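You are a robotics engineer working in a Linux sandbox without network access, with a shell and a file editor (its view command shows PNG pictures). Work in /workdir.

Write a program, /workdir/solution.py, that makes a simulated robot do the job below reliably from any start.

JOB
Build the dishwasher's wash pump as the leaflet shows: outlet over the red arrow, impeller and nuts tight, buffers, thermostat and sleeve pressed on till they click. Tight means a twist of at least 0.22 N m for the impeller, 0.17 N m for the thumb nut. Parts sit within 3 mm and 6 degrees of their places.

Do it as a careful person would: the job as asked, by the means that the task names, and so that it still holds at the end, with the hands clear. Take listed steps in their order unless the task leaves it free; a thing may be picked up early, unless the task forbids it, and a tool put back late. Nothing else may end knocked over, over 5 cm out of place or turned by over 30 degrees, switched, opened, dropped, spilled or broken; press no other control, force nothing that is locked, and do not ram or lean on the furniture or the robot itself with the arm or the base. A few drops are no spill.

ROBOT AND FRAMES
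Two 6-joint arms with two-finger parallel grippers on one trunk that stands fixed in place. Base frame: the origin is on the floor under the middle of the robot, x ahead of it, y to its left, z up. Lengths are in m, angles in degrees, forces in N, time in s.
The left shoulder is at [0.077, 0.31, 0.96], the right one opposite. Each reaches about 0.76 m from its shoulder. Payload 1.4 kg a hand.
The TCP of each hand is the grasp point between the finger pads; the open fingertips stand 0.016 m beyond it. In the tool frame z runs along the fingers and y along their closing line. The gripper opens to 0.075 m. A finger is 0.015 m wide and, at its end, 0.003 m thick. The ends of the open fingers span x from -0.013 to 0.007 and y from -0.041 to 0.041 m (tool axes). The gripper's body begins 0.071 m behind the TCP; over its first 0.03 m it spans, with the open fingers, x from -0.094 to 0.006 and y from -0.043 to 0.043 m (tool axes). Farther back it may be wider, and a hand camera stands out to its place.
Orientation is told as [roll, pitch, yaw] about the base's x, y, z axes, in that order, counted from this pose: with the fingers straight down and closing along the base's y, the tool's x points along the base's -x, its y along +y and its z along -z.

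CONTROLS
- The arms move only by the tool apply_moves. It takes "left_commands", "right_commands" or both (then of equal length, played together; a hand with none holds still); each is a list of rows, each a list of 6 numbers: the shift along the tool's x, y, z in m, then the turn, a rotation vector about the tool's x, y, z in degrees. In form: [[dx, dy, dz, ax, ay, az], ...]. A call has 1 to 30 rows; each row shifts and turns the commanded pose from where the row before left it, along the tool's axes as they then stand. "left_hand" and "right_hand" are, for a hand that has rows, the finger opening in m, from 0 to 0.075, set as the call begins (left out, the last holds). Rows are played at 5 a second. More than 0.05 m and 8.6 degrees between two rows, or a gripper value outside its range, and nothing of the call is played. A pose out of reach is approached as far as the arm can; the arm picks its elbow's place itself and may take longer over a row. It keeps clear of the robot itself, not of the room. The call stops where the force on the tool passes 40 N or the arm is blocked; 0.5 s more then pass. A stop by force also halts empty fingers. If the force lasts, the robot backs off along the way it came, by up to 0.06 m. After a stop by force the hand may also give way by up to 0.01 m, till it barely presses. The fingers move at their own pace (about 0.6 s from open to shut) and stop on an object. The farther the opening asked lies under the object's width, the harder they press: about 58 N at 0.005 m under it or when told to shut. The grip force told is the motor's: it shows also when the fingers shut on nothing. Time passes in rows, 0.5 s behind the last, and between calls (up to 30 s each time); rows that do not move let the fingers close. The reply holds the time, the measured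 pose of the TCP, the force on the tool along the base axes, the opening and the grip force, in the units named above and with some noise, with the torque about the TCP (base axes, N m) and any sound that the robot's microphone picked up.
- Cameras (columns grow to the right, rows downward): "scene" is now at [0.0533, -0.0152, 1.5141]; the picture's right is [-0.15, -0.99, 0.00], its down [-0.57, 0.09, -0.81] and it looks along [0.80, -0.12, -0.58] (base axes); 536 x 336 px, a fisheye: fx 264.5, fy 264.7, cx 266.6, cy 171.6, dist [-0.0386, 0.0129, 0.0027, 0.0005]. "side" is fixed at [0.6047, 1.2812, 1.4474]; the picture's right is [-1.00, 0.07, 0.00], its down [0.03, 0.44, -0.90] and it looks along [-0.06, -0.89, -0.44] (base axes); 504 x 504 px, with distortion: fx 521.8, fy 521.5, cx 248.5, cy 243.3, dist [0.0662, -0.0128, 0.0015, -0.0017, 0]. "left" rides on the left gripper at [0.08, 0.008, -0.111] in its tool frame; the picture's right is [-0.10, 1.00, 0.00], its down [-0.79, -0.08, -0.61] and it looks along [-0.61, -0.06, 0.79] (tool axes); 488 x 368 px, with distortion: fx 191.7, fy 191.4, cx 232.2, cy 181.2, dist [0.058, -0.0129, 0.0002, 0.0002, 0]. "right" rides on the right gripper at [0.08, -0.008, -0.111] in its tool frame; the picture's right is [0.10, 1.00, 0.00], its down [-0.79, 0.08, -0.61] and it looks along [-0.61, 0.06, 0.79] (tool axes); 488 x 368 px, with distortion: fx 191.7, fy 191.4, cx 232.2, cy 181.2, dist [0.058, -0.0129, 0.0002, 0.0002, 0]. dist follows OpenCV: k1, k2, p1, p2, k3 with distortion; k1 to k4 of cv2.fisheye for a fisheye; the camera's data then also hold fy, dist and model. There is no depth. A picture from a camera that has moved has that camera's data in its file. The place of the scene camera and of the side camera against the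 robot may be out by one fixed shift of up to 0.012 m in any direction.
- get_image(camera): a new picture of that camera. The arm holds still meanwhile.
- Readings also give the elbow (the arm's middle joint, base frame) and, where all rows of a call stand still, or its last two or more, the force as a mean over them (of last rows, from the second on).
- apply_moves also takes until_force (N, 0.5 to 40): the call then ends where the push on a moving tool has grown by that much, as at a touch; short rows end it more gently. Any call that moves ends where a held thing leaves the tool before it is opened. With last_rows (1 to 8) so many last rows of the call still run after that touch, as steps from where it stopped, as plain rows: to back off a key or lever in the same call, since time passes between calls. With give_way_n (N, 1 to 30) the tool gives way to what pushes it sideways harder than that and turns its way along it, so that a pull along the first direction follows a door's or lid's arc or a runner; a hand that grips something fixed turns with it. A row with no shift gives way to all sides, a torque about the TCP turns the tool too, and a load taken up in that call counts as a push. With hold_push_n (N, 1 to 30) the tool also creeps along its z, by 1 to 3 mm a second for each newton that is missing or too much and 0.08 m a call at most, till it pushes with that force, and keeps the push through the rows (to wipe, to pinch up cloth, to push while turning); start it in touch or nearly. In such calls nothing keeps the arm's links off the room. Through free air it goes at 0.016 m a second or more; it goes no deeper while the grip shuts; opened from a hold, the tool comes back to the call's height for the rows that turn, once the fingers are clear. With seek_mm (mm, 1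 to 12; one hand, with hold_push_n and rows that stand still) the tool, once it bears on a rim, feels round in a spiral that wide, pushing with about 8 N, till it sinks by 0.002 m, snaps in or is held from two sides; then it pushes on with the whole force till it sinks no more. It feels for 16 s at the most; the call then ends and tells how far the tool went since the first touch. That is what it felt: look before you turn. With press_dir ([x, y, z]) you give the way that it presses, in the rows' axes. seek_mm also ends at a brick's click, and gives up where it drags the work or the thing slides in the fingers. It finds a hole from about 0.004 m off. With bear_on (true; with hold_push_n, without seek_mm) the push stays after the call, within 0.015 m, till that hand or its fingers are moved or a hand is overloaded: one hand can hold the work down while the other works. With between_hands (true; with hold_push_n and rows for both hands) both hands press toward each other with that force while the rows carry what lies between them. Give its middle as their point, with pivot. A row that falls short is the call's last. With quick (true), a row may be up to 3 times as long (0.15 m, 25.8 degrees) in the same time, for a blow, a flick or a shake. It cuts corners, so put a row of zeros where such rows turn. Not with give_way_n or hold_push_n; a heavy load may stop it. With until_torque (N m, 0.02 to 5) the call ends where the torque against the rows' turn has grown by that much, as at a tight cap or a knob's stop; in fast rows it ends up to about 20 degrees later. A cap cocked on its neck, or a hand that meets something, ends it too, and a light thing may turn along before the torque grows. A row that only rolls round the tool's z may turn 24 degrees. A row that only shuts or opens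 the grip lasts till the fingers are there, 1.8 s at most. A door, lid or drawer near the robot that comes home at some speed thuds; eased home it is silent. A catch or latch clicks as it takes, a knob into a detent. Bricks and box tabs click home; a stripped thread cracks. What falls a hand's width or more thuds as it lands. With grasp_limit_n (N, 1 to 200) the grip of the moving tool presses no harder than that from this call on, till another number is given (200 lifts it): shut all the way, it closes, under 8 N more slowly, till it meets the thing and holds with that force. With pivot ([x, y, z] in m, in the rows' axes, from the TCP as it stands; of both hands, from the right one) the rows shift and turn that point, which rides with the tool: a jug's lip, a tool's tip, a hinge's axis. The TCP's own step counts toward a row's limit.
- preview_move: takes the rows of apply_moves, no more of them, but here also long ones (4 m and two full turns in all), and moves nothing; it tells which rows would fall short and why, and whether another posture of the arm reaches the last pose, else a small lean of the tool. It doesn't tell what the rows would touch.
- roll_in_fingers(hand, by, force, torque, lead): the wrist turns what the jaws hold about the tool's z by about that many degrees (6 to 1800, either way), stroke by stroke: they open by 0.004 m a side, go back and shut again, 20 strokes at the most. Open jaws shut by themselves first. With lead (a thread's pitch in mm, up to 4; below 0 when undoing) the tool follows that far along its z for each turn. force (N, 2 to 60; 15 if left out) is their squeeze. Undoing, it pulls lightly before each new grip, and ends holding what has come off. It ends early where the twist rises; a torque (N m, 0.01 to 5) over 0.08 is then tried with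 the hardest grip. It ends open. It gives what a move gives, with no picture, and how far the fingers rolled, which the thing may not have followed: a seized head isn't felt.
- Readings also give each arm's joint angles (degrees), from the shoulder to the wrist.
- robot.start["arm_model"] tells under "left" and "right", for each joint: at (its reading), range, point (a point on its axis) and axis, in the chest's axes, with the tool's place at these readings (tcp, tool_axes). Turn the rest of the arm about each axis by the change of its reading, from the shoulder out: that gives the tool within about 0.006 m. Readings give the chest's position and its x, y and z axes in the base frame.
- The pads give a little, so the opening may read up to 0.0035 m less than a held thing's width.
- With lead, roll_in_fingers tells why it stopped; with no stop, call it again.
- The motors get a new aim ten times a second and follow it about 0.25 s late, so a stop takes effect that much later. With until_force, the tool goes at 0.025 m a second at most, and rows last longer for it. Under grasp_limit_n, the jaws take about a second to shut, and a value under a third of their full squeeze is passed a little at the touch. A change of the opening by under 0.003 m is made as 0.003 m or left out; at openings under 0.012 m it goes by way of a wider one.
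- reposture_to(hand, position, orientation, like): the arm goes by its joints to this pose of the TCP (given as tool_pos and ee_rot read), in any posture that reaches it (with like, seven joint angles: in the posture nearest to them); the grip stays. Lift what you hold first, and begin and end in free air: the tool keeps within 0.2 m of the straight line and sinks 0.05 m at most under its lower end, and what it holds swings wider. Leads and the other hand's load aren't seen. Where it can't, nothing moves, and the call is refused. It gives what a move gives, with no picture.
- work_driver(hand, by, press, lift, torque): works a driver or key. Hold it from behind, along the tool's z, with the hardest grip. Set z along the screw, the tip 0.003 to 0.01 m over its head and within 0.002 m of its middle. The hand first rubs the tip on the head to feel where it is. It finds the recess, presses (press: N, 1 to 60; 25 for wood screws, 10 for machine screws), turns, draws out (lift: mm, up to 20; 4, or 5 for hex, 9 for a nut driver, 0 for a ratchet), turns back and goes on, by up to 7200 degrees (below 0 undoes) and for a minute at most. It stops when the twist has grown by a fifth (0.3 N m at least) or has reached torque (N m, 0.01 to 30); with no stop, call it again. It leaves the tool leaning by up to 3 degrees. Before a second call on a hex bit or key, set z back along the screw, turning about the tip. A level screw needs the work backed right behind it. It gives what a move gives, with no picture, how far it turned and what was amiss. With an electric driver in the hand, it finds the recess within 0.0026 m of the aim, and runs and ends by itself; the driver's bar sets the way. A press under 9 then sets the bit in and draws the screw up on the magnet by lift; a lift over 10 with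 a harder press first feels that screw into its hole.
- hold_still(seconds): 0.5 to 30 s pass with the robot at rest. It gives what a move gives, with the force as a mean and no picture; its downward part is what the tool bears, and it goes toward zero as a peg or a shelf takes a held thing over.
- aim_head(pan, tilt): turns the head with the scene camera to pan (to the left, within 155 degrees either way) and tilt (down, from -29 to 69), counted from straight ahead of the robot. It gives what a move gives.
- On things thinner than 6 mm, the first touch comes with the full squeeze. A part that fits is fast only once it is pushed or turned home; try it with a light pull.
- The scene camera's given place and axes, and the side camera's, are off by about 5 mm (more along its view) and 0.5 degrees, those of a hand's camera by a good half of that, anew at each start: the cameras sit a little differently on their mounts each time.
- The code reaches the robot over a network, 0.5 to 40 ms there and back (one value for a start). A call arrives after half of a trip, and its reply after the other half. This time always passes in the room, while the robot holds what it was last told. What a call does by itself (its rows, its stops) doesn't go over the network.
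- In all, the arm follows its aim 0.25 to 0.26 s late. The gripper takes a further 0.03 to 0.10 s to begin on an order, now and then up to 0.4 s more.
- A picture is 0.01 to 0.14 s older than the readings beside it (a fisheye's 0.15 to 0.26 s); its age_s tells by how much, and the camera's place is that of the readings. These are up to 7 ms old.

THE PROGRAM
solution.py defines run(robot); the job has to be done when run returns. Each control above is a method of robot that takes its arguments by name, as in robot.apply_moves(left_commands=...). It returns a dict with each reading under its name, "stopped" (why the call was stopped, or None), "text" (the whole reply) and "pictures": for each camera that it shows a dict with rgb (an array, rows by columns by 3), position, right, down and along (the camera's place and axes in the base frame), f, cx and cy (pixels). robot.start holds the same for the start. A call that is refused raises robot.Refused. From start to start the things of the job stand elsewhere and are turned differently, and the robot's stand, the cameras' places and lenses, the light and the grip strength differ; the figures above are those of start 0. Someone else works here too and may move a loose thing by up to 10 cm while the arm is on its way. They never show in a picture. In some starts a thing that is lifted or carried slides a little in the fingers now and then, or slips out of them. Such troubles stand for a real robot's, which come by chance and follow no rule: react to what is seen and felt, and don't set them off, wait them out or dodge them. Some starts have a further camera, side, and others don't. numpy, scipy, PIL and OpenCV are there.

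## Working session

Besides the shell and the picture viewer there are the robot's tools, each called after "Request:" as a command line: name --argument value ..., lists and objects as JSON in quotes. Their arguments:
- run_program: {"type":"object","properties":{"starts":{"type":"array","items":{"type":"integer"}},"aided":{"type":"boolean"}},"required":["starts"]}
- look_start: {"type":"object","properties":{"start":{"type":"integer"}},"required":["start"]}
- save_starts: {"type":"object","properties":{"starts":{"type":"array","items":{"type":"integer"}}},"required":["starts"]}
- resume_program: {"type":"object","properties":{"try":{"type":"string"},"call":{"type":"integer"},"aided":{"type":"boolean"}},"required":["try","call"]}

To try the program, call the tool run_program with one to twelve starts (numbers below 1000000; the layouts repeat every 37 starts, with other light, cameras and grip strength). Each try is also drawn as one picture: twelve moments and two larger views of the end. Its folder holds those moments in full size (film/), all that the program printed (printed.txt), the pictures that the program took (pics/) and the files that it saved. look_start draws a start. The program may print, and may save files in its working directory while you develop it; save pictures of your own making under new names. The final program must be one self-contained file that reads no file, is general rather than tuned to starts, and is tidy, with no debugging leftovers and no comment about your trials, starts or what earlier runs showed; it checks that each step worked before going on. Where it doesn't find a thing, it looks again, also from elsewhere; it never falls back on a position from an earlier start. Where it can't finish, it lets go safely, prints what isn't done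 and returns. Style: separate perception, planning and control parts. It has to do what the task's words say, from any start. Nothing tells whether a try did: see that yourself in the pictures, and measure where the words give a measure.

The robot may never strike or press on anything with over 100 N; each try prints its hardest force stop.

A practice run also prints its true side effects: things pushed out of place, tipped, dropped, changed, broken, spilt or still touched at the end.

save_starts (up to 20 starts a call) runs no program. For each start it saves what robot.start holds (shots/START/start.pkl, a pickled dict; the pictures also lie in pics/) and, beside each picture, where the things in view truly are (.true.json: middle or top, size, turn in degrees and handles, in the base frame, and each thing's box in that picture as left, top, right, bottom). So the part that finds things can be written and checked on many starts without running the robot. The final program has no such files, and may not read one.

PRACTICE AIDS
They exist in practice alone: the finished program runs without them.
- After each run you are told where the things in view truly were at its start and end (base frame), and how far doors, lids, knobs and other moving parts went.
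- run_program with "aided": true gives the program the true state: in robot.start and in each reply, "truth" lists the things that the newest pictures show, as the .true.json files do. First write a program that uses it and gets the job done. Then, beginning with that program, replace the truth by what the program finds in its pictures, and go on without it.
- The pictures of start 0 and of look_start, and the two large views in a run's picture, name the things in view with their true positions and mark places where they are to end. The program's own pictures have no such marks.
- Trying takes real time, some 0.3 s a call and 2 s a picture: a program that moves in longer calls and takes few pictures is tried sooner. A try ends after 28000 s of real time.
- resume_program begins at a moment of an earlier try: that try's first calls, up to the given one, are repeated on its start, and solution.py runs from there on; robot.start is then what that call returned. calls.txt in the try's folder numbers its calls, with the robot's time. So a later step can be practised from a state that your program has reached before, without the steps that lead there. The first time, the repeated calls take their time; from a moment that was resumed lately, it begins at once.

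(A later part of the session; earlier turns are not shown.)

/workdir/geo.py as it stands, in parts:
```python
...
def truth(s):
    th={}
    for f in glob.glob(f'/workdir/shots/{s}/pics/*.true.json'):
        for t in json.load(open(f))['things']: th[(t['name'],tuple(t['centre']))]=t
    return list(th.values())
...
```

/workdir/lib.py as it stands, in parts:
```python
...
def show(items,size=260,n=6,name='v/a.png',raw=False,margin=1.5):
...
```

```bash
cd /workdir; cat x5.py lib.py mk.sh ed.py fake.py
```

```text
STEPS=[('buffer','motor',(*PINS[0],8.3),(12.4,),'click'),('buffer','motor',(*PINS[1],8.3),(12.4,),'click'),('capacitor','motor',(*CUP,8.3),(21.7,),''),
('slinger','motor',(0,0,52),(51,),''),('seal plate','motor',(0,0,62),(66,),''),('seal seat','motor',(0,0,66.5),(36.5,),''),('spring seal','motor',(0,0,78.5),(24.5,),''),
('impeller','motor',(0,0,92),(11,),'screw'),('gasket','seal plate',(0,0,4.5),(45,),'drop'),('heater tube','seal plate',(0,0,4.5),(45,9.5),''),('guide ring','heater tube',(0,0,28),(14.5,),''),
('housing','motor',(0,0,70.5),(44,16.7),'')]+[('nut','motor',(*p,118),(10,),'screw') for p in STUDS]+[('thermostat','housing',(*SOCKET,53.1),(9,),'click'),('sleeve','housing',(0,0,47.5),(26.5,),'click'),('clamp ring','sleeve',(0,0,4),(36,),'')]
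def nearer(f):
    w=f.world;B=w.pose(w.bench);want=transform(inverse(B),(390,0,740));want=np.clip(want,(-115,-40,0),(0,40,0));place=transform(B,want)
    note('motor at',w.place(w.motor),'want',place)
    if norm((place-w.place(w.motor))[:2])<25: return
    seat=Seat(w.bench,pose(want,w.motor.local[:3,:3]));plan=f.planner.transfer(w.motor,w.pose(w.motor),seat)
    if not f.pick(plan.side,w.motor,plan.grip): raise Trouble('motor')
    f.drag(plan.side,place);f.let_go(plan.side,w.motor,seat,spread(0,.05,.02,0));w.loosen(w.motor,spread(2,0,0,3));f.lift(plan.side,60);f.look(plan.side,w.motor)
    note('motor now',w.place(w.motor),bearing(w.pose(w.motor)[:,0])/DEG)
def fetch(f,name,seat):
    w=f.world
    for k in range(6):
        loose=lambda:[p for p in w.parts if p.name==name and p.parent is w.bench]
        f.survey(loose)
        if not loose(): raise Trouble('no '+name)
        th=min(loose(),key=lambda p:norm(w.place(p)-(330,-200,740)));plan=f.planner.transfer(th,w.pose(th),seat) or f.planner.detour(th,seat)
        if not plan: raise Trouble('no plan '+name)
        T=w.pose(plan.seat.base)@plan.seat.local@plan.grip;note('plan',name,plan.side,plan.score,plan.seat.base.name,'lean',tilt_of(-T)/DEG,'heading',bearing(T[:3,1])/DEG-90)
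        try:
            if not f.pick(plan.side,th,plan.grip): continue
        except Trouble as e: note('TROUBLE',e);continue
        f.lift(plan.side,30);f.look(plan.side,th);note('in hand',difference(th.local,inverse(plan.grip))[:3],difference(th.local,inverse(plan.grip))[3:]/DEG)
        try: f.check_hold(plan.side,th)
        except Trouble as e: note('TROUBLE',e);continue
        if plan.seat.base is not w.bench: return plan,th
        f.go(plan.side,f.tool_over(th,plan.seat,15));f.look(plan.side,th);f.lower(plan.side,th,plan.seat,-1.5);f.let_go(plan.side,th,plan.seat,spread(0,.2,.3,0));f.lift(plan.side,HOVER);f.look(plan.side,th)
    raise Trouble('fetch')
def screw_test(f,side,th,seat,cams):
    w=f.world;rig=f.rig;arm=rig.arms[side];axis=lambda:w.pose(seat.base)@seat.local;total=0;hand=w.hands[side]
    obs=Obstacles(w,[th]);grip=inverse(th.local)
    def tool(a,h): return raised(axis(),h)@turned(Z*a)@grip
    def ok(a): return f.planner.pose_score(side,th.name,grip,raised(axis(),1)@turned(Z*a),obs,5,4) is not None and f.planner.arms_gap(side,w.joints_for(side,tool(a,0))[0])>10
    lo=hi=0
    while lo>-170*DEG and ok(lo-10*DEG): lo-=10*DEG
    while hi-lo<170*DEG and ok(hi+10*DEG): hi+=10*DEG
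    note('range',lo/DEG,hi/DEG);a=0;tight=0
    for stroke in range(16):
        while a>lo+.01:
            a1=max(a-30*DEG,lo);h=f.height(th,seat);path=[w.joints_for(side,tool(x,h-1))[0] for x in np.linspace(a,a1,5)[1:]]
            aims,_=arm.aims_along(path);lead=arm.lead_for(-Z*2.5,transform(forward(side,arm.q),PINCH));aims=[x+lead for x in aims];rig.play({side:aims+aims[-1:]*2});total+=a-a1;a=a1
            d=difference(tool(a,0),f.tool(side));tq=rig.reply[side+'_torque'][2]
            note('turn',total/DEG,'h',f.height(th,seat),'yawlag',d[5]/DEG,'tq',rig.reply[side+'_torque'],'F',rig.force(side),'lag',(arm.aim-arm.q)/DEG,'w',hand.opening)
            tight=tight+1 if tq>.3 else 0
            if tight>=2: break
        for c in cams: f.look(c,th)
        note('stroke',stroke,'h',f.height(th,seat),f.offset(th,seat)[0][:2])
        if tight>=2 or stroke==15 or total>2200*DEG: break
        h=f.height(th,seat);f.push(side,tool(a,h),0*Z,w.place(th));rig.grip(side,hand.opening+10);w.attach(th,seat.base);w.loosen(th,spread(.3,1,1,0));f.look(side,th);h=f.height(th,seat);note('free h',h,f.offset(th,seat)[0][3:]/DEG)
        rig.glide({side:[w.joints_for(side,tool(a+(hi-a)*x,h))[0] for x in stations((hi-a)/ROW_TURN)]});a=hi
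        th.local=th.local@turned(Z*(a-bearing((inverse(seat.local)@th.local)[:,0])));w.known={};f.take_hold(side,th)
def step(f,k):
    w=f.world;name,base,p,gates,kind=STEPS[k];base=[t for t in w.things if t.name==base][0]
    if base is not w.motor and (base.parent is None or base.parent is w.bench): raise Trouble('no base')
    seat=Seat(base,pose(p),gates,-90*DEG*(kind=='screw'),10*(kind=='drop'));plan,th=fetch(f,name,seat);side,seat=plan.side,plan.seat
    cams=f.bring(side,th,seat);note('cams',cams)
    if kind=='drop':
        f.lower(side,th,seat,gates[0]+3,True);f.align(side,th,seat,cams,leeway=1);f.lower(side,th,seat,13);f.align(side,th,seat,cams);f.lower(side,th,seat,9.5)
    elif kind=='screw':
        f.lower(side,th,seat,gates[0]+3,True);f.align(side,th,seat,cams,leeway=.25)
        for d in (3,2,2,2,2):
            f.creep(side,w.place(th),np.r_[0,0,-d,0,0,0],free=False);note('down',f.height(th,seat),f.rig.reply[side+'_ft_force'])
        for c in cams: f.look(c,th)
        screw_test(f,side,th,seat,cams)
    else:
        for g in gates:
            if name in('heater tube','housing') and g==gates[0]: f.lower(side,th,seat,g+3,True);f.align(side,th,seat,cams,leeway=.8)
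            else: f.thread(side,th,seat,g,cams,first=g==gates[0])
        ok=f.lower(side,th,seat,-3 if kind!='click' else 2);note('down',ok,f.height(th,seat))
        if kind=='click' or f.height(th,seat)>3: note('CLICK',f.press(side,th,seat,32 if kind else 12))
    for c in cams: f.look(c,th)
    note('SEATED',name,-f.offset(th,seat)[0][:3],f.offset(th,seat)[0][3:]/DEG)
    f.let_go(side,th,seat,spread(0,2.5,1.5,0));f.lift(side,25)
    for c in cams: f.look(c,th)
    f.lift(side,35);f.look(side,th)
    note('RESULT',name,-f.offset(th,seat)[0][:3],f.offset(th,seat)[0][3:]/DEG,'z',w.relative(th,w.motor)[2,3])
def joint_test(f):
    w=f.world;side='left';arm=f.rig.arms[side];f.go(side,pose((390,60,930),hand_axes(-40*DEG,15*DEG)));f.slide(side,raised(f.tool(side),-15),.5)
    for j,steps in ((4,(.2,.2,-.2,-.2,.1,.1)),(3,(.2,.2,-.2,-.2,.1,.1)),(2,(.3,.3,-.3,-.3)),(1,(.3,.3,-.3,-.3)),(5,(.3,.3,-.3)),(0,(.2,.2,-.2))):
        for d in steps:
            q=arm.q;f.rig.glide({side:[q+np.eye(6)[j]*d*DEG]});q1=arm.q;f.rig.play({side:[arm.aim]});note('JT',j,d,(q1-q)/DEG,'later',(arm.q-q1)/DEG,'lag',(arm.aim-arm.q)/DEG)
def run(robot):
    robot=Rec(robot);f=Fitter2(robot);w=f.world;s=int(os.getcwd().split('start')[-1])
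    todo=json.load(open('/workdir/todo.json')).get(str(s),list(range(18)))
    try:
        f.find_bench();f.survey(lambda:all(p.parent for p in w.parts))
        if s==2: joint_test(f)
        nearer(f)
        for k in todo:
            note('STEP',k,STEPS[k][0],time.time()-robot.t)
            try: step(f,k)
            except Trouble as e:
                note('TROUBLE',e)
                for side in SIGN:
                    th=f.held(side)
                    if th:
                        f.lift(side,50);sp=next(f.planner.free_places(th,(350,300*SIGN[side],0)));seat=Seat(w.bench,inverse(w.pose(w.bench))@pose(sp));seat=f.planner.placing(side,th.name,inverse(th.local),seat,Obstacles(w))[1] or seat
                        f.go(side,f.tool_over(th,seat,15));f.lower(side,th,seat,-1.5);f.let_go(side,th,seat,spread(0,.2,.3,0));f.lift(side,HOVER)
    except Exception: note(traceback.format_exc())
    note('END',time.time()-robot.t)
import json
import glob,pickle,json,sys,time
for _f in sorted(glob.glob('/workdir/src/[a-y]_*.py'))+['/workdir/src/dev.py']: exec(compile(open(_f).read(),_f,'exec'))
np.set_printoptions(precision=2,suppress=True,linewidth=200)
from geo import start,truth,save,tile,loadpic
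def overlay(world,view,things,box=None,f=3,gamma=.7,flip=True,dots=True):
    im=(255*(view.rgb/255)**gamma).astype(np.uint8);W,H=view.size
    F=Fitter(world,view);S=F.sample(things);px=np.concatenate([l[0] for l in F.linearise(S,world.state)]) if S else np.zeros((0,2))
    if flip: im=im[::-1,::-1];px=np.array([W-1,H-1])-px
    if box is None: box=(0,0,W,H)
    x0,y0,x1,y1=box;im=cv2.resize(np.ascontiguousarray(im[y0:y1,x0:x1]),None,fx=f,fy=f,interpolation=cv2.INTER_CUBIC)
    if dots:
        for u in (px-[x0,y0]+.5)*f-.5: cv2.circle(im,(int(u[0]*16),int(u[1]*16)),int(5*f+2),(255,0,255),-1,cv2.LINE_AA,4)
    return im
def readlog(d):
    f=open(f'/workdir/runs/{d}/log.pkl','rb');L=[]
    while True:
        try: L.append(pickle.load(f))
        except EOFError: return L
def plot(series,name='v/a.png',n=3,size=(520,360)):
    ims=[];C=[(200,0,0),(0,140,0),(0,0,220),(200,120,0),(160,0,160),(0,150,150),(90,90,90)]*3
    for title,sets in series:
        im=np.full((size[1],size[0],3),255,np.uint8);A=np.concatenate([np.c_[x,y] for x,y in sets]);lo,hi=A.min(0),A.max(0)+1e-9
        f=lambda p:((p-lo)/(hi-lo)*(size[0]-40,-(size[1]-50))+(20,size[1]-20)).astype(int)
        z=f(np.zeros(2));cv2.line(im,(0,int(z[1])),(size[0],int(z[1])),(200,200,200));cv2.line(im,(int(z[0]),0),(int(z[0]),size[1]),(200,200,200))
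        for (x,y),c in zip(sets,C):
            for p in f(np.c_[x,y]): cv2.circle(im,tuple(map(int,p)),2,c,-1)
        cv2.putText(im,f'{title} x[{lo[0]:.2f},{hi[0]:.2f}] y[{lo[1]:.2f},{hi[1]:.2f}]',(4,16),0,.5,(0,0,0));ims.append(im)
    save(name,tile(ims,n))
NAMES={'wash motor':'motor','slinger ring':'slinger','housing gasket':'gasket','pump housing':'housing','motor capacitor':'capacitor','thumb nut':'nut','inlet sleeve':'sleeve','rubber buffer':'buffer'}
def truth_poses(s):
    out=[]
    for t in truth(s%37):
        n=NAMES.get(t['name'],t['name']);c=np.array(t['centre'])*1000;R=rotation(Z*(t['yaw']+90)*DEG)
        if n=='seal plate': c-=R@[10,0,0]
        if n=='housing': c-=R@[10,-7.5,0]
        out.append((n,c,t))
    return out
class Replay:
    def __init__(s,L): s.L=L;s.start=L[0][2]
def replay(d):
    L=readlog(d);w=World(L[0][2]);rig=Rig(Replay(L),w)
    def pics():
        for name,kw,r in L[1:]:
            if name!='get_image': rig.take(r);continue
            rig.robot.get_image=lambda camera:r
            yield kw['camera'],rig.picture(kw['camera'])
    return w,rig,pics()
def crop(w,v,th,size=200,dots=True,things=None,margin=1.5,gamma=.7):
    c=transform(w.relative(th,v.camera),th.shape.middle);u=v.project(c)
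    r=int(np.clip(np.hypot(th.shape.radius,th.shape.height/2)*margin*v.focal[0]/max(c[2],30),12,170));W,H=v.size
    x,y=int(W-1-u[0]),int(H-1-u[1]);x=int(np.clip(x,r,W-r));y=int(np.clip(y,r,H-r));f=size/(2*r)
    im=(255*(v.rgb/255)**gamma).astype(np.uint8)[::-1,::-1];im=cv2.resize(np.ascontiguousarray(im[y-r:y+r,x-r:x+r]),(size,size),interpolation=cv2.INTER_CUBIC)
    F=Fitter(w,v);S=F.sample(things or [th])
    if dots and S:
        for k,l in enumerate(F.linearise(S,w.state)):
            for p in (np.array([W-1,H-1])-l[0]-[x-r,y-r]+.5)*f-.5: cv2.circle(im,(int(p[0]*16),int(p[1]*16)),14,(255,0,255) if S[k].thing is th else (0,255,255),-1,cv2.LINE_AA,4)
    return im
def lags(d):
    L=readlog(d);cmd={h:reported_tool(L[0][2],h) for h in SIGN}
    for n,(name,kw,r) in enumerate(L[1:],1):
        if name=='reposture_to': cmd[kw['hand']]=pose(np.array(kw['position'])*1000,Rotation.from_euler('xyz',kw['orientation'],degrees=True).as_matrix()@FINGERS_DOWN)
        if name!='apply_moves': continue
        for h in SIGN:
            if h+'_commands' in kw:
                for row in kw[h+'_commands']: cmd[h]=cmd[h]@pose(np.array(row[:3])*1000,rotation(np.array(row[3:])*DEG))
                yield n,h,cmd[h],r
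def looks(d):
    L=readlog(d);f=open(f'/workdir/runs/{d}/looks.pkl','rb');w=World(start(int(d.split('start')[1])%37) if 'pictures' not in L[0][2] or len(L[0][2]['pictures'])<3 else L[0][2])
    while True:
        try: n,cam,wanted,a,b=pickle.load(f)
        except EOFError: return
        b['cov']=a['cov'];yield n,w,(lambda:View(L[n][2]['pictures'][cam],w.cameras[cam])),[w.things[k] for k in wanted],a,b
def show(items,size=260,n=6,name='v/a.png',raw=False,margin=1.5):
    ims=[]
    for d,ns in items:
        for k,w,v,wanted,a,b in looks(d):
            if k in ns and wanted:
                load_world(w,b);v=v();th=wanted[0]
                if th.parent is None: load_world(w,a)
                if raw: ims.append(crop(w,v,th,size,False,margin=margin))
                ims.append(crop(w,v,th,size,things=w.found(),margin=margin));cv2.putText(ims[-1],f'{d[9:]}:{k}{v.camera.name[0]}',(3,14),0,.5,(255,255,0))
    save(name,tile(ims,n))
#!/bin/bash
# usage: mk.sh script.py
cd /workdir; cat src/[a-y]_*.py src/dev.py "$@" > solution.py; python -m py_compile solution.py
def sub(p,*pairs):
    p='/workdir/'+p;s=open(p).read()
    for a,b in pairs:
        assert a in s,(p,a)
        s=s.replace(a,b)
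    open(p,'w').write(s)
def cut(p,a,b,new):
    p='/workdir/'+p;s=open(p).read();i=s.index(a);j=s.index(b,i) if b else len(s);open(p,'w').write(s[:i]+new+s[j:])
# kinematic stand-in: no pictures, no contacts
from lib import *
import lib,pl1
class Fake:
    class Refused(Exception): pass
    def __init__(s):
        s.start=start(0);s.q={h:reported_joints(s.start,h) for h in SIGN};s.cmd={h:forward(h,s.q[h]) for h in SIGN};s.o={h:75 for h in SIGN};s.t=0;s.want=20;s.pics=0
    def reply(s):
        r={'stopped':None,'text':'','clock':s.t}
        for h,g in SIGN.items():
            T=forward(h,s.q[h]);q=s.q[h]/DEG
            r.update({h+'_tool_pos':T[:3,3]/1000,h+'_ee_rot':Rotation.from_matrix(T[:3,:3]@FINGERS_DOWN).as_euler('xyz',degrees=True),h+'_joint angles':[-g*q[0],q[1],0,q[2]+90,q[3]+90,g*q[4]+90,g*q[5]],h+'_grip_width':s.o[h]/1000,h+'_finger_force':0,h+'_ft_force':[0,0,0],h+'_torque':[0,0,.4]})
        return r
    def apply_moves(s,**k):
        n=0
        for h in SIGN:
            for row in k.get(h+'_commands',[]):
                s.cmd[h]=s.cmd[h]@pose(np.array(row[:3])*1000,rotation(np.array(row[3:])*DEG));a=solve_joints(h,s.cmd[h])[0];s.q[h]=np.clip(s.q[h],a-FRICTION,a+FRICTION);n=len(k[h+'_commands'])
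            if h+'_hand' in k: s.o[h]=k[h+'_hand']*1000 or s.want
        s.t+=n*.2+.5;return s.reply()
    def reposture_to(s,hand,**k): s.cmd[hand]=forward(hand,s.q[hand]);return s.reply()
    def hold_still(s,**k): return s.reply()
def setup(G,m,sh):
    R=Fake();M=G['Mover'];th=G['Fitter2'].take_hold if 'Fitter2' in G else G['Builder'].take_hold
    def find_bench(self):
        v=pl1.virtual(m,sh);w=self.world;load_world(w,dump_world(v));w.covariance*=1e-4;w.covariance+=np.eye(len(w.state))*1e-10
        for h in SIGN: R.q[h]=w.hands[h].q;R.cmd[h]=forward(h,R.q[h]);self.rig.arms[h].aim=R.q[h]
        self.rig.take(R.reply())
    def look(self,side,*wanted,seek=False): R.pics+=1;return {t:.7 for t in wanted}
    def take(self,side,thing): R.want=HOLDS[thing.name].width;return th(self,side,thing)
    M.find_bench=find_bench;M.look=look;(G.get('Fitter2') or G['Builder']).take_hold=take
    return R
if __name__=='__main__':
    exec(open(sys.argv[1]).read(),lib.__dict__);R=setup(lib.__dict__,eval(sys.argv[2]),(0,0));os.chdir('/workdir/tmp/start999');lib.run(R);print(R.t,R.pics)
```

```bash
cd /workdir; wc runs/010_*/notes.txt; grep -v -E "creep|drag" runs/010_start15/notes.txt | cut -c1-230 | sed -n '1,400p' | awk '/STEP 7/{p=1} p' | head -150
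```

```text
  672 10277 56179 runs/010_start15/notes.txt
  169  2227 13223 runs/010_start2/notes.txt
  317  4109 23262 runs/010_start29/notes.txt
   34   180  1203 runs/010_start3/notes.txt
 1192 16793 93867 total
 372  314.1 STEP 7 impeller 724.45
 372  314.1 plan impeller right 19.34 motor lean 28.99 heading 58.06
 375  325.0 look right {impeller:0.73}
 377  326.6 look right {impeller:0.63}
 379  328.9 at grip impeller [ 0.6  -1.1  -2.34] [-0.44 -0.3  -0.52]
 381  331.6 gripped impeller 50.90 22.40
 383  332.7 look right {impeller:0.47}
 383  332.7 in hand [-2.27  0.01 -2.97] [ 0.91 -0.02  1.74]
 386  340.3 look right {impeller:0.47 motor:-1.00}
 387  340.3 look left {impeller:0.42 motor:0.50}
 387  340.3 cams ['right', 'left']
 388  342.0 lowered 14 [  0.05  -0.46 -15.59] [-0.7, 0.6, 1.6]
 389  342.0 look left {impeller:0.41}
 390  342.0 look right {impeller:0.44}
 390  342.0 align 0.32 [ 0.27 -0.17] [ 0.09 -0.05  0.  ] h 15.12 doubt 0.24
 391  343.2 align 0.45 [ 0.43 -0.12] [ 0.23 -0.16  0.  ] h 12.87 doubt 0.27
 392  344.0 align 0.77 [-0.1   0.77] [ 0.35  0.14 -0.  ] h 11.83 doubt 0.44
 393  344.8 align 0.90 [0.49 0.75] [ 0.25  0.27 -0.  ] h 9.57 doubt 0.60
 395  345.5 look right {impeller:0.41}
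 395  345.5 align 1.40 [-1.17 -0.76] [-0.11  0.55 -0.  ] h 9.88 doubt 0.28
 396  346.5 align 1.18 [-0.97 -0.68] [-0.15  0.48 -0.  ] h 10.10 doubt 0.28
 397  347.2 align 0.60 [0.35 0.48] [ 0.18  0.17 -0.  ] h 8.36 doubt 0.67
 398  348.0 align 0.49 [0.43 0.24] [ 0.21  0.37 -0.  ] h 7.95 doubt 0.71
 400  348.7 look right {impeller:0.40}
 400  348.7 align 0.20 [0.18 0.07] [ 0.33  0.64 -0.  ] h 7.89 doubt 0.29
 401  349.9 down 6.02 [0.3, -0.1, 1.2]
 402  350.6 down 5.50 [0.3, -0.4, 2.2]
 403  351.4 down 5.62 [0.0, -0.1, 2.1]
 404  352.1 down 5.33 [-0.8, -0.3, 1.2]
 405  352.8 down 5.33 [-0.9, -0.7, 1.3]
 406  352.8 refit impeller 0.43 0.53
 406  352.8 look right {impeller:0.53}
 407  352.8 look left {impeller:0.38}
 407  352.8 range -120.00 60.00
 408  355.3 turn 30.00 h 4.29 yawlag -0.29 tq [0.07, -0.06, 0.02] F [-1.94 -2.19  3.84] lag [ 0.23  1.59  0.48  0.66 -0.6  -0.58] w 50.90
 409  357.0 turn 60.00 h 4.80 yawlag -0.40 tq [-0.03, 0.05, 0.07] F [-3.6  -3.37  2.64] lag [ 0.32  2.03 -0.28  1.64 -0.41 -0.88] w 50.90
 410  358.8 turn 90.00 h 4.44 yawlag -0.01 tq [0.02, 0.03, 0.05] F [-3.38 -4.07  2.85] lag [ 0.27  1.82  0.    1.06  0.1  -0.49] w 50.90
 411  360.5 turn 120.00 h 3.71 yawlag -0.38 tq [-0.15, 0.1, 0.05] F [-2.94 -2.67  2.69] lag [-0.    2.   -0.57  0.84  1.17 -1.06] w 50.90
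```

```bash
cd /workdir; awk '/STEP 15/{p=1} p' runs/010_start2/notes.txt | cut -c1-200 | head -90
```

```text
 123  122.6 STEP 15 thermostat 193.01
 123  122.6 plan thermostat right 20.31 housing lean 70.17 heading 43.33
 125  127.2 look right {thermostat:0.42}
 127  128.5 look right {thermostat:0.38}
 128  129.4 creep [-1.55  2.5  -0.  ] dq [0.   0.   0.35 0.   0.43 1.31] miss [-0.02  0.02 -0.3  -0.22 -0.15 -0.27] [ 1.67 -2.2  -0.08]
 129  130.2 creep [-1.62  2.16 -0.  ] dq [ 0.    0.11  0.    0.74  0.   -0.98] miss [0.02 0.12 0.24 0.32 0.19 0.08] [-1.82  2.6  -0.91]
 130  130.9 creep [ 1.98 -2.7  -0.  ] dq [-0.23  0.    0.   -0.66  0.36 -0.25] miss [ 0.05  0.09  0.05  0.02 -0.03  0.11] [-0.46  0.73 -0.95]
 131  131.7 creep [ 0.67 -0.92  0.  ] dq [ 0.    0.    0.   -0.35  0.    0.39] miss [-0.05 -0.05 -0.03 -0.23  0.16 -0.06] [ 1.15 -0.86  0.05]
 132  132.8 at grip thermostat [ 0.77 -0.66  0.22] [-0.95  0.46  0.89]
 133  134.6 gripped thermostat 13.30 35.70
 135  135.8 look right {thermostat:0.35}
 135  135.8 in hand [ 0.16  0.01 -0.06] [ 0.54 -0.9   0.09]
 138  144.4 look right {thermostat:0.17 motor:-1.00}
 139  144.4 look left {thermostat:0.19 motor:-1.00}
 139  144.4 cams ['right', 'left']
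 140  145.9 lowered 12 [ 1.19  2.42 -8.99] [-0.2, -0.8, 1.6]
 141  145.9 look left {thermostat:0.29}
 142  145.9 lost guide ring 0.13
 142  145.9 look right {thermostat:0.18}
 142  145.9 align 2.68 [1.2  2.39] [ 0.33 -0.55 -0.  ] h 9.14 doubt 0.25
 143  147.2 creep [1.2  2.39 0.  ] dq [ 0.    0.74  0.   -1.38  0.   -0.73] miss [ 0.15 -0.08  0.25  0.1  -0.28  0.17] [-1.22 -1.25 -1.48]
 143  147.2 align 1.73 [1.16 1.28] [-0.18 -0.53 -0.  ] h 7.74 doubt 0.59
 144  147.9 creep [1.16 1.28 0.  ] dq [ 0.    0.52  0.   -0.96  0.   -0.06] miss [ 0.02 -0.06  0.21 -0.14 -0.    0.05] [-0.64 -0.57 -0.41]
 144  147.9 align 0.85 [0.64 0.56] [-0.49 -0.24 -0.  ] h 7.38 doubt 0.74
 145  148.7 creep [0.64 0.56 0.  ] dq [ 0.    0.26  0.   -0.48  0.    0.  ] miss [-0.01  0.29  0.02 -0.22  0.   -0.01] [-0.04 -0.05 -1.39]
 145  148.7 align 0.05 [0.04 0.03] [-0.59 -0.15 -0.  ] h 6.01 doubt 0.82
 146  148.7 look right {thermostat:0.20}
 146  148.7 align 0.13 [-0.01  0.13] [-0.62 -0.35 -0.  ] h 5.85 doubt 0.28
 147  149.6 creep [-0.    0.   -1.35] dq [ 0.    0.29  0.   -0.19  0.    0.  ] miss [ 0.    0.18  0.01 -0.51 -0.   -0.  ] [0.71 0.71 0.63]
 147  149.6 threaded? 9 -3.84 [-0.71 -0.59] [-0.6, -0.8, 1.4]
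 148  150.6 lowered 2 [ 1.04  1.07 -0.95] [-0.2, -0.7, 2.0]
 148  150.6 down True 0.95
 149  151.9 press 4.00 [-0.49 -1.    4.71] [ 6.78  7.6  14.39] [ 1.64 -1.5   0.  ]
 150  153.2 press 8.00 [-1.64 -1.03  8.89] [ 6.12  7.48 15.53] [ 1.25 -1.12  0.  ]
 151  154.6 press 12.00 [-3.62 -2.34 12.13] [ 6.43  8.22 17.67] [ 1.04 -0.85  0.  ]
 152  155.9 press 16.00 [-1.87 -2.8  14.71] [ 8.15  7.49 19.2 ] [ 1.05 -0.92 -0.  ]
 153  157.8 cut stopped in row 4 (right hand): the arm was blocked; the commanded pose is now the measured one []
 154  158.5 TROUBLE a move was cut short: stopped in row 4 (right hand): the arm was blocked; the commanded pose is now the measured one
 155  159.8 Traceback (most recent call last):
  File "solution.py", line 2071, in run
    try: step(f,k)
         ~~~~^^^^^
  File "solution.py", line 2050, in step
    if kind=='click' or f.height(th,seat)>3: note('CLICK',f.press(side,th,seat,32 if kind else 12))
                                                          ~~~~~~~^^^^^^^^^^^^^^^^^^^^^^^^^^^^^^^^^
  File "solution.py", line 1916, in press
    self.push(side, self.tool_over(thing, seat, height), -Z * force, self.world.place(thing))
    ~~~~~~~~~^^^^^^^^^^^^^^^^^^^^^^^^^^^^^^^^^^^^^^^^^^^^^^^^^^^^^^^^^^^^^^^^^^^^^^^^^^^^^^^^
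  File "solution.py", line 1706, in push
    self.rig.play({side: [(arm.aim + aim) / 2, aim, aim, aim]})
    ~~~~~~~~~~~~~^^^^^^^^^^^^^^^^^^^^^^^^^^^^^^^^^^^^^^^^^^^^^^
  File "solution.py", line 1568, in play
    raise Trouble('a move was cut short: %s' % (reply['stopped'] or 'out of reach'))
<run_path>.Trouble: a move was cut short: stopped in row 4 (right hand): the arm was blocked; the commanded pose is now the measured one

During handling of the above exception, another exception occurred:

Traceback (most recent call last):
  File "solution.py", line 2078, in run
    f.go(side,f.tool_over(th,seat,15));f.lower(side,th,seat,-1.5);f.let_go(side,th,seat,spread(0,.2,.3,0));f.lift(side,HOVER)
    ~~~~^^^^^^^^^^^^^^^^^^^^^^^^^^^^^^
  File "solution.py", line 1654, in go
    path = self.planner.route(side, tool)
  File "solution.py", line 1409, in route
    down = self.straight(side, ends[1], goal) if ends[1][2, 3] > goal[2, 3] else []
           ~~~~~~~~~~~~~^^^^^^^^^^^^^^^^^^^^^
  File "solution.py", line 1360, in straight
    raise Trouble('a pose is out of reach')
<run_path>.Trouble: a pose is out of reach

 155  159.8 END 262.33
```

```bash
cd /workdir; awk '/range -120/{p=1} p' runs/010_start15/notes.txt | grep -E "turn|stroke|free h|SEATED|RESULT|TROUBLE|SOUND|Trace" | sed -e 's/lag \[.*\] w/w/' | cut -c1-130 | head -110; grep -h SOUND runs/0*/notes.txt | sort | uniq -c | head
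```

```text
 408  355.3 turn 30.00 h 4.29 yawlag -0.29 tq [0.07, -0.06, 0.02] F [-1.94 -2.19  3.84] w 50.90
 409  357.0 turn 60.00 h 4.80 yawlag -0.40 tq [-0.03, 0.05, 0.07] F [-3.6  -3.37  2.64] w 50.90
 410  358.8 turn 90.00 h 4.44 yawlag -0.01 tq [0.02, 0.03, 0.05] F [-3.38 -4.07  2.85] w 50.90
 411  360.5 turn 120.00 h 3.71 yawlag -0.38 tq [-0.15, 0.1, 0.05] F [-2.94 -2.67  2.69] w 50.90
 413  360.5 stroke 0 h 4.23 [-0.29  0.59]
 416  363.5 free h 4.35 [0.17 0.11 0.  ]
 419  373.1 turn 150.00 h 4.77 yawlag -0.02 tq [0.05, -0.01, 0.07] F [3.7  0.54 3.45] w 50.90
 420  374.8 turn 180.00 h 4.87 yawlag -0.01 tq [-0.01, 0.19, 0.07] F [3.41 0.57 4.24] w 50.90
 421  376.5 turn 210.00 h 4.17 yawlag -0.11 tq [0.11, 0.08, 0.09] F [-4.02 -3.88  3.8 ] w 50.90
 422  378.3 turn 240.00 h 4.59 yawlag -0.04 tq [0.3, -0.09, 0.02] F [-4.22 -3.33  3.61] w 50.90
 423  380.0 turn 270.00 h 4.00 yawlag -0.06 tq [0.1, -0.01, 0.02] F [-3.88 -3.93  3.27] w 50.90
 424  381.9 turn 300.00 h 3.53 yawlag 0.19 tq [0.14, -0.23, 0.01] F [-4.39 -3.99  2.67] w 50.90
 426  381.9 stroke 1 h 3.41 [-0.2   0.49]
 429  385.0 free h 3.16 [ 0.6  -0.24  0.  ]
 432  394.5 turn 330.00 h 3.26 yawlag -0.11 tq [0.01, 0.19, 0.08] F [4.09 0.93 4.11] w 50.90
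 433  396.2 turn 360.00 h 3.58 yawlag 0.26 tq [0.06, 0.33, 0.08] F [4.31 1.46 3.53] w 50.90
 434  398.0 turn 390.00 h 3.15 yawlag -0.21 tq [0.08, 0.12, 0.07] F [-1.05 -1.84  4.23] w 50.90
 435  399.7 turn 420.00 h 3.34 yawlag -0.23 tq [0.15, 0.09, 0.07] F [-3.39 -3.63  3.22] w 50.90
 436  401.4 turn 450.00 h 2.73 yawlag 0.05 tq [0.38, -0.22, 0.1] F [-4.3  -4.31  2.69] w 50.90
 437  403.2 turn 480.00 h 1.90 yawlag 0.73 tq [0.16, -0.27, 0.03] F [-5.01 -4.4   1.67] w 50.90
 439  403.2 stroke 2 h 2.71 [-0.39  0.78]
 442  406.2 free h 2.55 [0.44 0.53 0.  ]
 445  415.7 turn 510.00 h 2.41 yawlag 0.16 tq [-0.04, 0.27, 0.08] F [5.41 1.6  4.01] w 50.90
 446  417.4 turn 540.00 h 2.59 yawlag -0.25 tq [0.04, 0.06, 0.06] F [2.22 0.43 3.88] w 50.90
 447  419.2 turn 570.00 h 2.21 yawlag -0.12 tq [0.06, -0.12, 0.06] F [-3.79 -3.37  3.32] w 50.90
 448  420.9 turn 600.00 h 2.64 yawlag -0.28 tq [0.18, 0.05, 0.08] F [-4.09 -3.78  3.41] w 50.90
 449  422.6 turn 630.00 h 2.27 yawlag 0.14 tq [0.29, -0.18, 0.06] F [-3.92 -4.32  2.5 ] w 50.90
 450  424.4 turn 660.00 h 1.55 yawlag 0.31 tq [0.06, -0.12, 0.05] F [-1.24 -1.34  3.08] w 50.90
 452  424.4 stroke 3 h 1.83 [-0.59  1.05]
 455  427.4 free h 2.34 [0.13 0.41 0.  ]
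 458  436.9 turn 690.00 h 2.71 yawlag -0.38 tq [-0.01, 0.06, 0.07] F [4.23 0.86 3.14] w 50.90
 459  438.6 turn 720.00 h 2.73 yawlag -0.09 tq [0.02, 0.03, 0.07] F [2.98 0.75 3.51] w 50.90
 460  440.3 turn 750.00 h 2.28 yawlag -0.42 tq [0.07, 0.02, 0.1] F [-3.41 -2.64  3.63] w 50.90
 461  442.1 turn 780.00 h 2.85 yawlag -0.20 tq [0.2, -0.02, 0.08] F [-4.17 -3.76  3.67] w 50.90
 462  443.8 turn 810.00 h 2.58 yawlag -0.05 tq [0.11, -0.13, 0.02] F [-4.07 -3.85  2.79] w 50.90
 463  445.5 turn 840.00 h 1.75 yawlag -0.01 tq [0.03, -0.03, 0.05] F [-4.63 -4.4   1.88] w 50.90
 465  445.5 stroke 4 h 1.49 [-0.4   0.75]
 468  448.5 free h 1.66 [-0.05  0.59  0.  ]
 471  457.9 turn 870.00 h 1.44 yawlag 0.10 tq [-0.02, 0.05, 0.04] F [3.53 1.06 4.02] w 50.90
 472  459.7 turn 900.00 h 1.73 yawlag 0.09 tq [0.05, 0.31, 0.09] F [3.89 0.22 4.24] w 50.90
 473  461.4 turn 930.00 h 1.11 yawlag -0.10 tq [0.11, 0.11, 0.08] F [-2.25 -2.15  4.62] w 50.90
 474  463.7 turn 960.00 h 1.71 yawlag -0.13 tq [0.42, -0.1, 0.09] F [-3.4  -3.5   3.71] w 50.90
 475  465.4 turn 990.00 h 1.27 yawlag -0.37 tq [0.0, 0.1, 0.09] F [-3.05 -3.08  3.11] w 50.90
 476  467.2 turn 1020.00 h 0.42 yawlag 0.38 tq [0.36, -0.43, 0.04] F [-5.86 -5.34  1.6 ] w 50.90
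 478  467.2 stroke 5 h 0.94 [-0.32  0.56]
 481  470.0 free h 0.95 [0.08 0.54 0.  ]
 484  479.5 turn 1050.00 h 1.47 yawlag -0.26 tq [-0.12, 0.36, 0.14] F [4.89 1.78 3.35] w 51.30
 485  481.8 turn 1080.00 h 1.28 yawlag -1.96 tq [0.0, 0.14, 0.4] F [2.57 0.17 1.76] w 50.90
 486  483.5 turn 1110.00 h 0.79 yawlag -2.12 tq [0.12, 0.05, 0.39] F [-0.59 -1.75  0.69] w 50.50
 488  483.5 stroke 6 h 1.06 [-0.74 -0.3 ]
 490  483.5 SEATED impeller [0.64 0.23 1.06] [-0.54  0.11  0.  ]
 496  488.1 RESULT impeller [ 0.13 -0.12  1.1 ] [ 0.04 -0.05  0.  ] z 93.10
```

View /workdir/runs/010_start15/film.png

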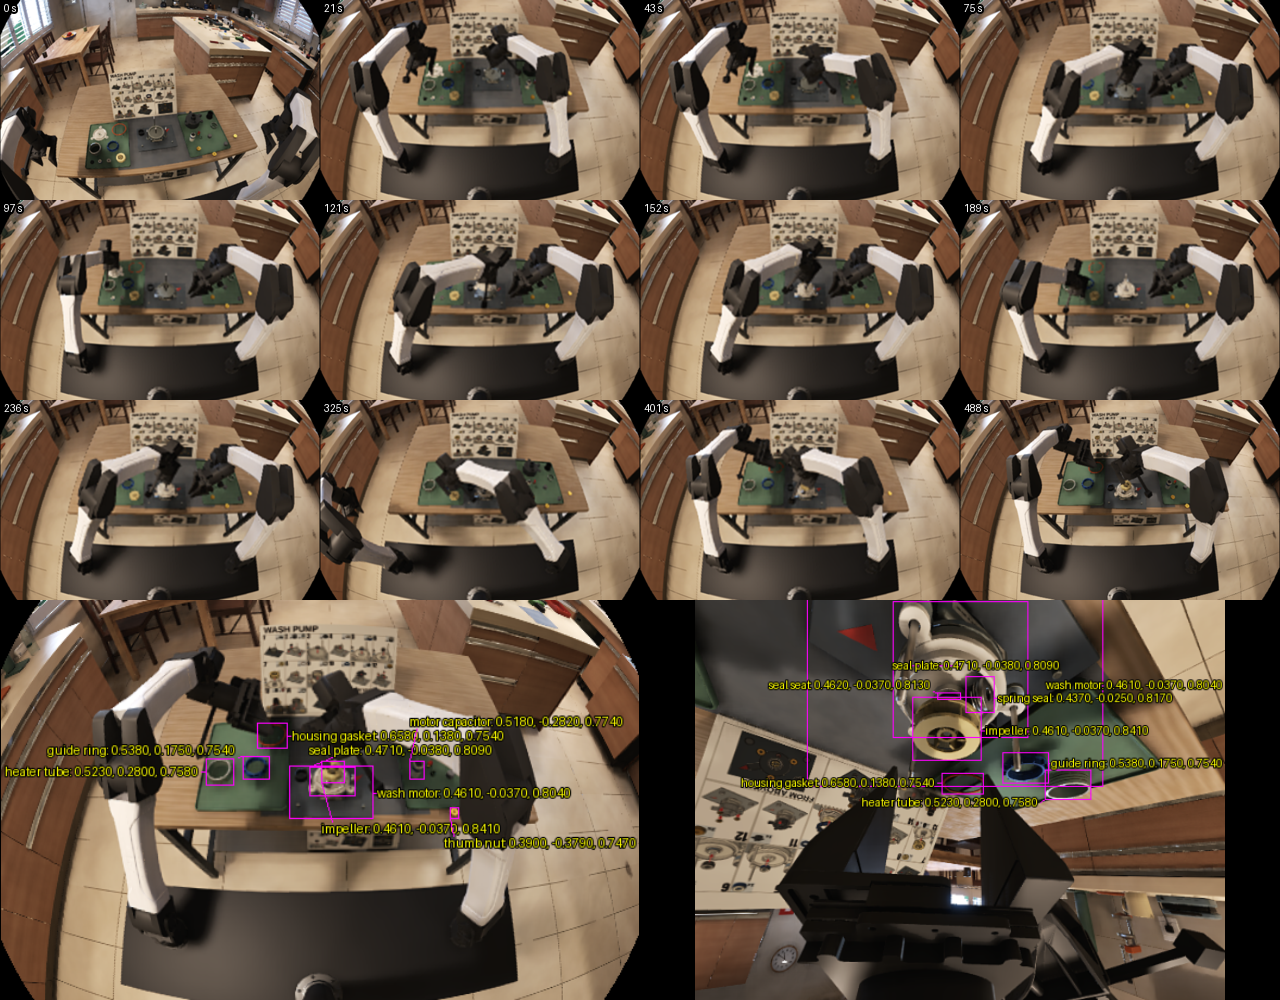

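```bash
cd /workdir; awk '/STEP 3/{p=1} /STEP 4/{p=0} p' runs/010_start15/notes.txt | grep -v creep | cut -c1-130 | head -120
```

```text
  38   53.0 STEP 3 slinger 97.51
  38   53.0 plan slinger left 18.79 motor lean 22.00 heading -31.82
  40   55.9 look left {slinger:0.58}
  42   57.3 look left {slinger:0.46}
  46   60.7 at grip slinger [0.5  0.36 0.93] [ 0.52  0.   -2.39]
  48   63.5 gripped slinger 13.70 11.20
  50   64.7 look left {slinger:0.14}
  50   64.7 in hand [-1.03 -0.   -0.9 ] [ 0.76 -0.04  1.99]
  53   72.7 refit nut 0.37 0.49
  53   72.7 look left {slinger:0.17 motor:0.58}
  54   72.7 refit slinger 0.33 0.51
  54   72.7 look right {slinger:0.51 motor:-1.00}
  54   72.7 cams ['left', 'right']
  55   74.5 lowered 54 [ -4.16   2.54 -58.05] [1.6, -1.2, 0.7]
  56   74.5 look right {slinger:0.25}
  57   74.5 look left {slinger:0.10}
  57   74.5 align 5.04 [-5.02  0.45] [ 0.73  0.58 -0.  ] h 57.99 doubt 2.20
  58   75.7 align 1.35 [ 0.31 -1.31] [-0.12 -0.36  0.  ] h 56.27 doubt 2.27
  59   76.4 align 0.99 [-0.9   0.39] [ 0.27 -0.32 -0.  ] h 54.80 doubt 2.29
  60   77.2 align 0.46 [ 0.46 -0.02] [ 0.08 -0.68 -0.  ] h 54.11 doubt 2.32
  62   77.9 look left {slinger:0.13}
  62   77.9 align 0.54 [0.45 0.29] [ 0.3  -0.61 -0.  ] h 54.01 doubt 2.20
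  63   78.9 align 0.22 [0.04 0.21] [ 0.35 -0.51 -0.  ] h 54.72 doubt 2.21
  64   79.9 threaded? 51 -2.45 [-1.38  1.73] [-2.8, 3.0, 0.2]
  65   81.0 lowered 32.55 [ -2.3    2.13 -46.16] [0.8, -0.9, 4.8]
  65   81.0 down False 46.16
  66   82.3 press 4.00 [-1.64  1.29  5.73] [ -2.86   1.2  -46.06] [ 0.52  0.77 -0.  ]
  67   83.7 press 8.00 [-0.82  0.98 10.58] [ -1.93   1.65 -45.21] [0.4  0.71 0.  ]
  68   85.5 press 12.00 [ 2.35 -0.94  4.65] [ 6.2  -2.44 -5.14] [-1.32 -2.16 -0.  ]
  69   86.8 eased [ 0.93 -0.83  1.88] [ 3.94 -2.32 -4.96]
  69   86.8 CLICK False
  70   86.8 look left {slinger:0.06}
  71   86.8 look right {slinger:-1.00}
  71   86.8 SEATED slinger [-2.69  2.35  5.21] [-0.03 -1.01 -0.  ]
  74   89.1 look left {slinger:0.09}
  75   89.1 look right {slinger:-1.00}
  77   90.7 look left {slinger:0.06}
  77   90.7 RESULT slinger [0.25 2.22 1.19] [ 0.01 -0.03 -0.  ] z 53.19
```

```bash
cd /workdir; awk '/STEP 6/{p=1} /STEP 7/{p=0} p' runs/010_start15/notes.txt | grep -v -E "creep|align" | cut -c1-130 | head -70
```

```text
 191  184.0 STEP 6 spring seal 393.05
 191  184.0 plan spring seal left 20.02 motor lean 21.98 heading -32.00
 193  187.3 look left {spring seal:0.60}
 195  188.7 look left {spring seal:0.63}
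 198  191.4 at grip spring seal [-0.65  0.08 -0.86] [ 0.59  0.52 -1.47]
 199  193.5 gripped spring seal 20.90 16.80
 201  194.7 look left {spring seal:0.59}
 201  194.7 in hand [-1.4  -0.06 -1.64] [0.71 0.61 2.32]
 203  197.8 look left {spring seal:0.48 motor:0.48}
 204  197.8 look right {spring seal:0.30 motor:-1.00}
 204  197.8 cams ['left', 'right']
 205  199.5 lowered 27.50 [ -0.44   0.33 -28.99] [-0.2, -0.5, 0.5]
 206  199.5 refit spring seal 0.40 0.56
 206  199.5 look right {spring seal:0.56}
 207  199.5 look left {spring seal:0.48}
 212  203.0 look left {spring seal:0.45}
 217  206.5 look left {spring seal:0.50}
 222  209.8 look left {spring seal:0.58}
 223  211.1 threaded? 24.50 -1.27 [0.47 0.07] [1.0, 0.1, 2.3]
 225  212.0 look right {spring seal:-1.00}
 226  212.0 look left {spring seal:0.61}
 231  215.4 look left {spring seal:0.74}
 234  217.4 look left {spring seal:0.70}
 235  218.7 threaded? 24.50 -1.16 [-0.07  0.54] [-2.4, 2.4, -0.5]
 237  221.8 lowered 27.50 [  3.21   2.96 -27.52] [2.8, -2.5, -0.4]
 238  221.8 look right {spring seal:-1.00}
 239  221.8 look left {spring seal:0.46}
 244  225.3 look left {spring seal:0.44}
 249  228.6 look left {spring seal:0.44}
 254  231.9 look left {spring seal:0.41}
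 257  234.6 threaded? 24.50 -0.86 [-0.48 -0.04] [3.6, -3.0, 1.2]
 259  236.7 lowered 27.50 [ -1.22  -0.83 -29.85] [0.9, -1.4, -0.3]
 260  236.7 refit spring seal 0.55 0.80
 260  236.7 look right {spring seal:0.80}
 261  236.7 refit spring seal 0.22 0.53
 261  236.7 look left {spring seal:0.53}
 263  238.0 look left {spring seal:0.59}
 268  241.2 look left {spring seal:0.59}
 273  244.5 look left {spring seal:0.64}
 278  248.8 threaded? 24.50 -1.25 [-0.27 -0.49] [0.4, -2.0, 1.4]
 280  250.9 lowered 27.50 [  0.31   2.22 -30.84] [-1.3, 1.0, 1.2]
 281  250.9 look right {spring seal:0.47}
 282  250.9 look left {spring seal:0.50}
 285  252.9 look left {spring seal:0.47}
 286  254.2 threaded? 24.50 -1.29 [ 0.47 -0.08] [-5.2, 4.0, 1.6]
 288  256.3 lowered 27.50 [  0.6    1.2  -28.86] [2.1, -1.9, -0.1]
 289  256.3 refit spring seal 0.60 0.75
 289  256.3 look right {spring seal:0.75}
 290  256.3 refit spring seal 0.21 0.48
 290  256.3 look left {spring seal:0.48}
 295  259.8 look left {spring seal:0.49}
 298  261.6 look left {spring seal:0.58}
 303  264.9 look left {spring seal:0.54}
 306  267.7 threaded? 24.50 1.26 [-2.09  1.08] [5.2, -5.4, 1.6]
 308  269.5 lowered 27.50 [ -1.03  -0.87 -24.97] [-3.8, 3.3, -1.5]
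 309  269.5 look right {spring seal:-1.00}
 310  269.5 look left {spring seal:0.50}
 315  273.0 look left {spring seal:0.45}
 316  274.2 threaded? 24.50 -1.06 [ 0.88 -0.25] [-0.5, 0.6, 2.6]
 318  275.2 look right {spring seal:-1.00}
 319  275.2 look left {spring seal:0.46}
 324  278.6 look left {spring seal:0.46}
 329  281.9 look left {spring seal:0.43}
 334  285.2 look left {spring seal:0.45}
 339  289.4 threaded? 24.50 -1.79 [0.09 0.23] [-6.6, 4.9, 4.0]
 341  291.8 lowered 27.50 [-11.24   6.48 -34.98] [7.0, -5.0, -0.1]
 342  291.8 look right {spring seal:-1.00}
 343  291.8 refit spring seal 0.36 0.46
 343  291.8 look left {spring seal:0.46}
 348  295.2 refit spring seal 0.51 0.62
```

```bash
cd /workdir; export OMP_NUM_THREADS=1 OPENBLAS_NUM_THREADS=1; cat > t1.py <<'E'
from lib import *
show([('010_start15',(40,42,50,53,54,56,193,201,206,207,222,260))],size=210,n=6,raw=True,margin=2)
E
python t1.py
```

```text
(no output)
```

View /workdir/v/a.png

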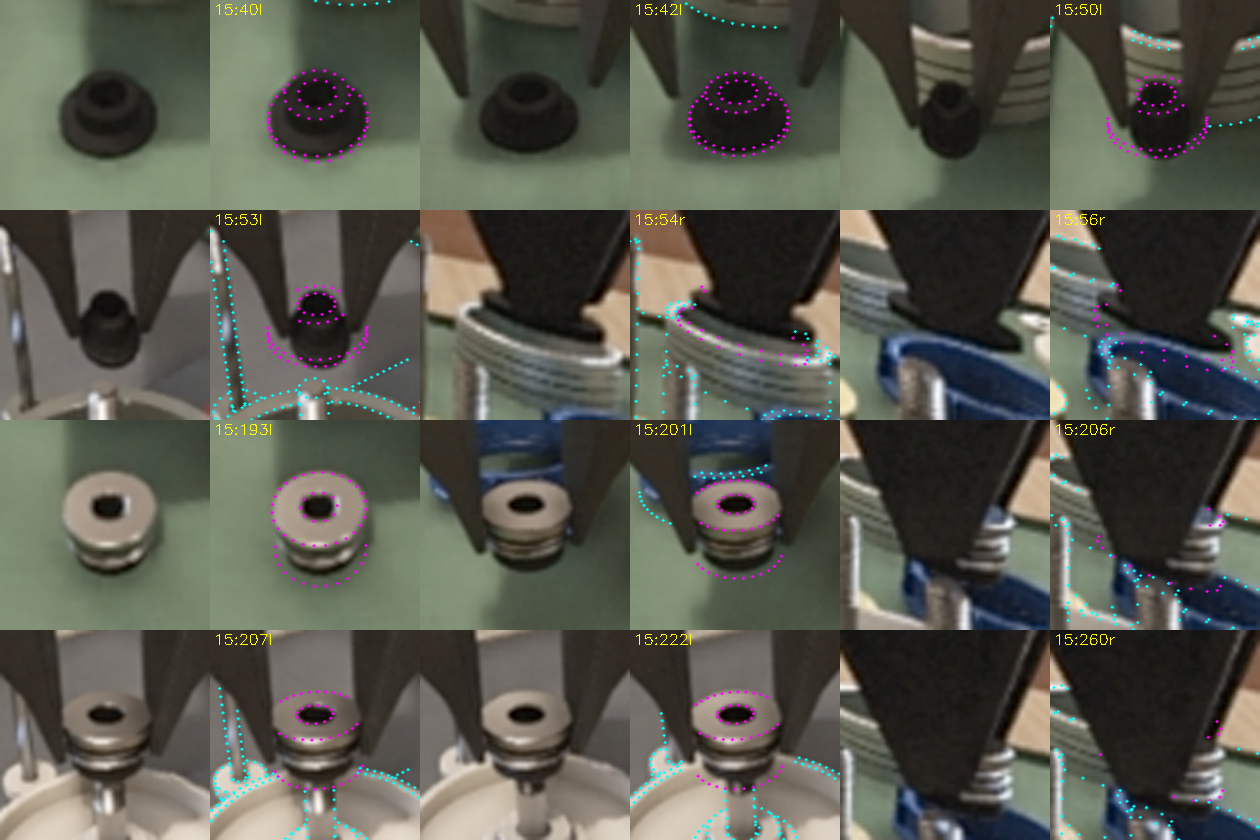

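```bash
cd /workdir; export OMP_NUM_THREADS=1 OPENBLAS_NUM_THREADS=1; cat > t1.py <<'E'
from lib import *
seen={}
for s in range(37):
    for t in truth(s):
        seen.setdefault(t['name'],[]).append((t['size'],t['centre'][2]))
for k,v in seen.items(): print(k,len(v),np.median([a for a,b in v],axis=0)*1000,np.median([b for a,b in v])*1000)
print(truth(0)[0])
E
python t1.py; grep -n -E "look|SEATED|RESULT|in hand|refit" runs/010_start2/notes.txt | sed -n '1,60p' | grep housing | cut -c1-120
```

```text
wash motor 37 [220. 160. 128.] 804.0
slinger ring 37 [24. 24.  9.] 748.0
seal plate 37 [116. 112.  14.] 751.0
seal seat 37 [21. 21. 12.] 750.0
spring seal 37 [23. 23. 14.] 751.0
housing gasket 37 [91. 91.  4.] 754.0
heater tube 37 [72. 72. 28.] 758.0
guide ring 37 [72. 72. 20.] 754.0
pump housing 37 [132. 112.  74.] 781.0
clamp ring 37 [44. 44. 12.] 750.0
motor capacitor 37 [28. 28. 60.] 774.0
impeller 37 [52. 52. 17.] 752.0
thumb nut 111 [25. 25. 14.] 751.0
thermostat 36 [14. 14. 27.] 751.0
inlet sleeve 1 [46. 46. 40.] 760.0
{'name': 'wash motor', 'centre': [0.52, 0.07, 0.804], 'size': [0.22, 0.16, 0.128], 'yaw': -90.0, 'tilt': 0, 'foot_top_z': [0.74, 0.868], 'box': [19, 184, 135, 273]}
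53:  89   95.0 look right {housing:0.36}
54:  91   96.3 look right {housing:0.35}
57:  95  100.2 look right {housing:0.27}
59:  97  106.2 look right {housing:0.41 motor:0.49}
60:  98  106.2 refit housing 0.34 0.43
61:  98  106.2 look left {housing:0.43 motor:0.45}
64: 100  108.0 look left {housing:0.41}
65: 101  108.0 refit housing 0.33 0.43
66: 101  108.0 look right {housing:0.43}
70: 103  109.3 look right {housing:0.42}
74: 106  111.8 look left {housing:0.41}
75: 107  111.8 look right {housing:0.42}
84: 112  115.3 look right {housing:0.41}
92: 116  118.4 look right {housing:0.37}
93: 117  118.4 look left {housing:0.38}
94: 117  118.4 SEATED housing [-1.15  0.23 -4.27] [ 0.35 -0.04  0.07]
95: 120  120.8 look right {housing:0.37}
96: 121  120.8 look left {housing:0.39}
97: 123  122.6 look right {housing:0.40}
98: 123  122.6 RESULT housing [-1.02  0.46 -7.39] [-0.11  0.18 -0.1 ] z 63.11
```

```bash
cd /workdir; export OMP_NUM_THREADS=1 OPENBLAS_NUM_THREADS=1; cat > t1.py <<'E'
from lib import *
show([('010_start2',(89,97,98,123))],size=320,n=4,raw=True,margin=1.05)
E
python t1.py; ls v/*leaf* pics | head -30
```

```text
pics:ls: cannot access 'v/*leaf*': No such file or directory
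```

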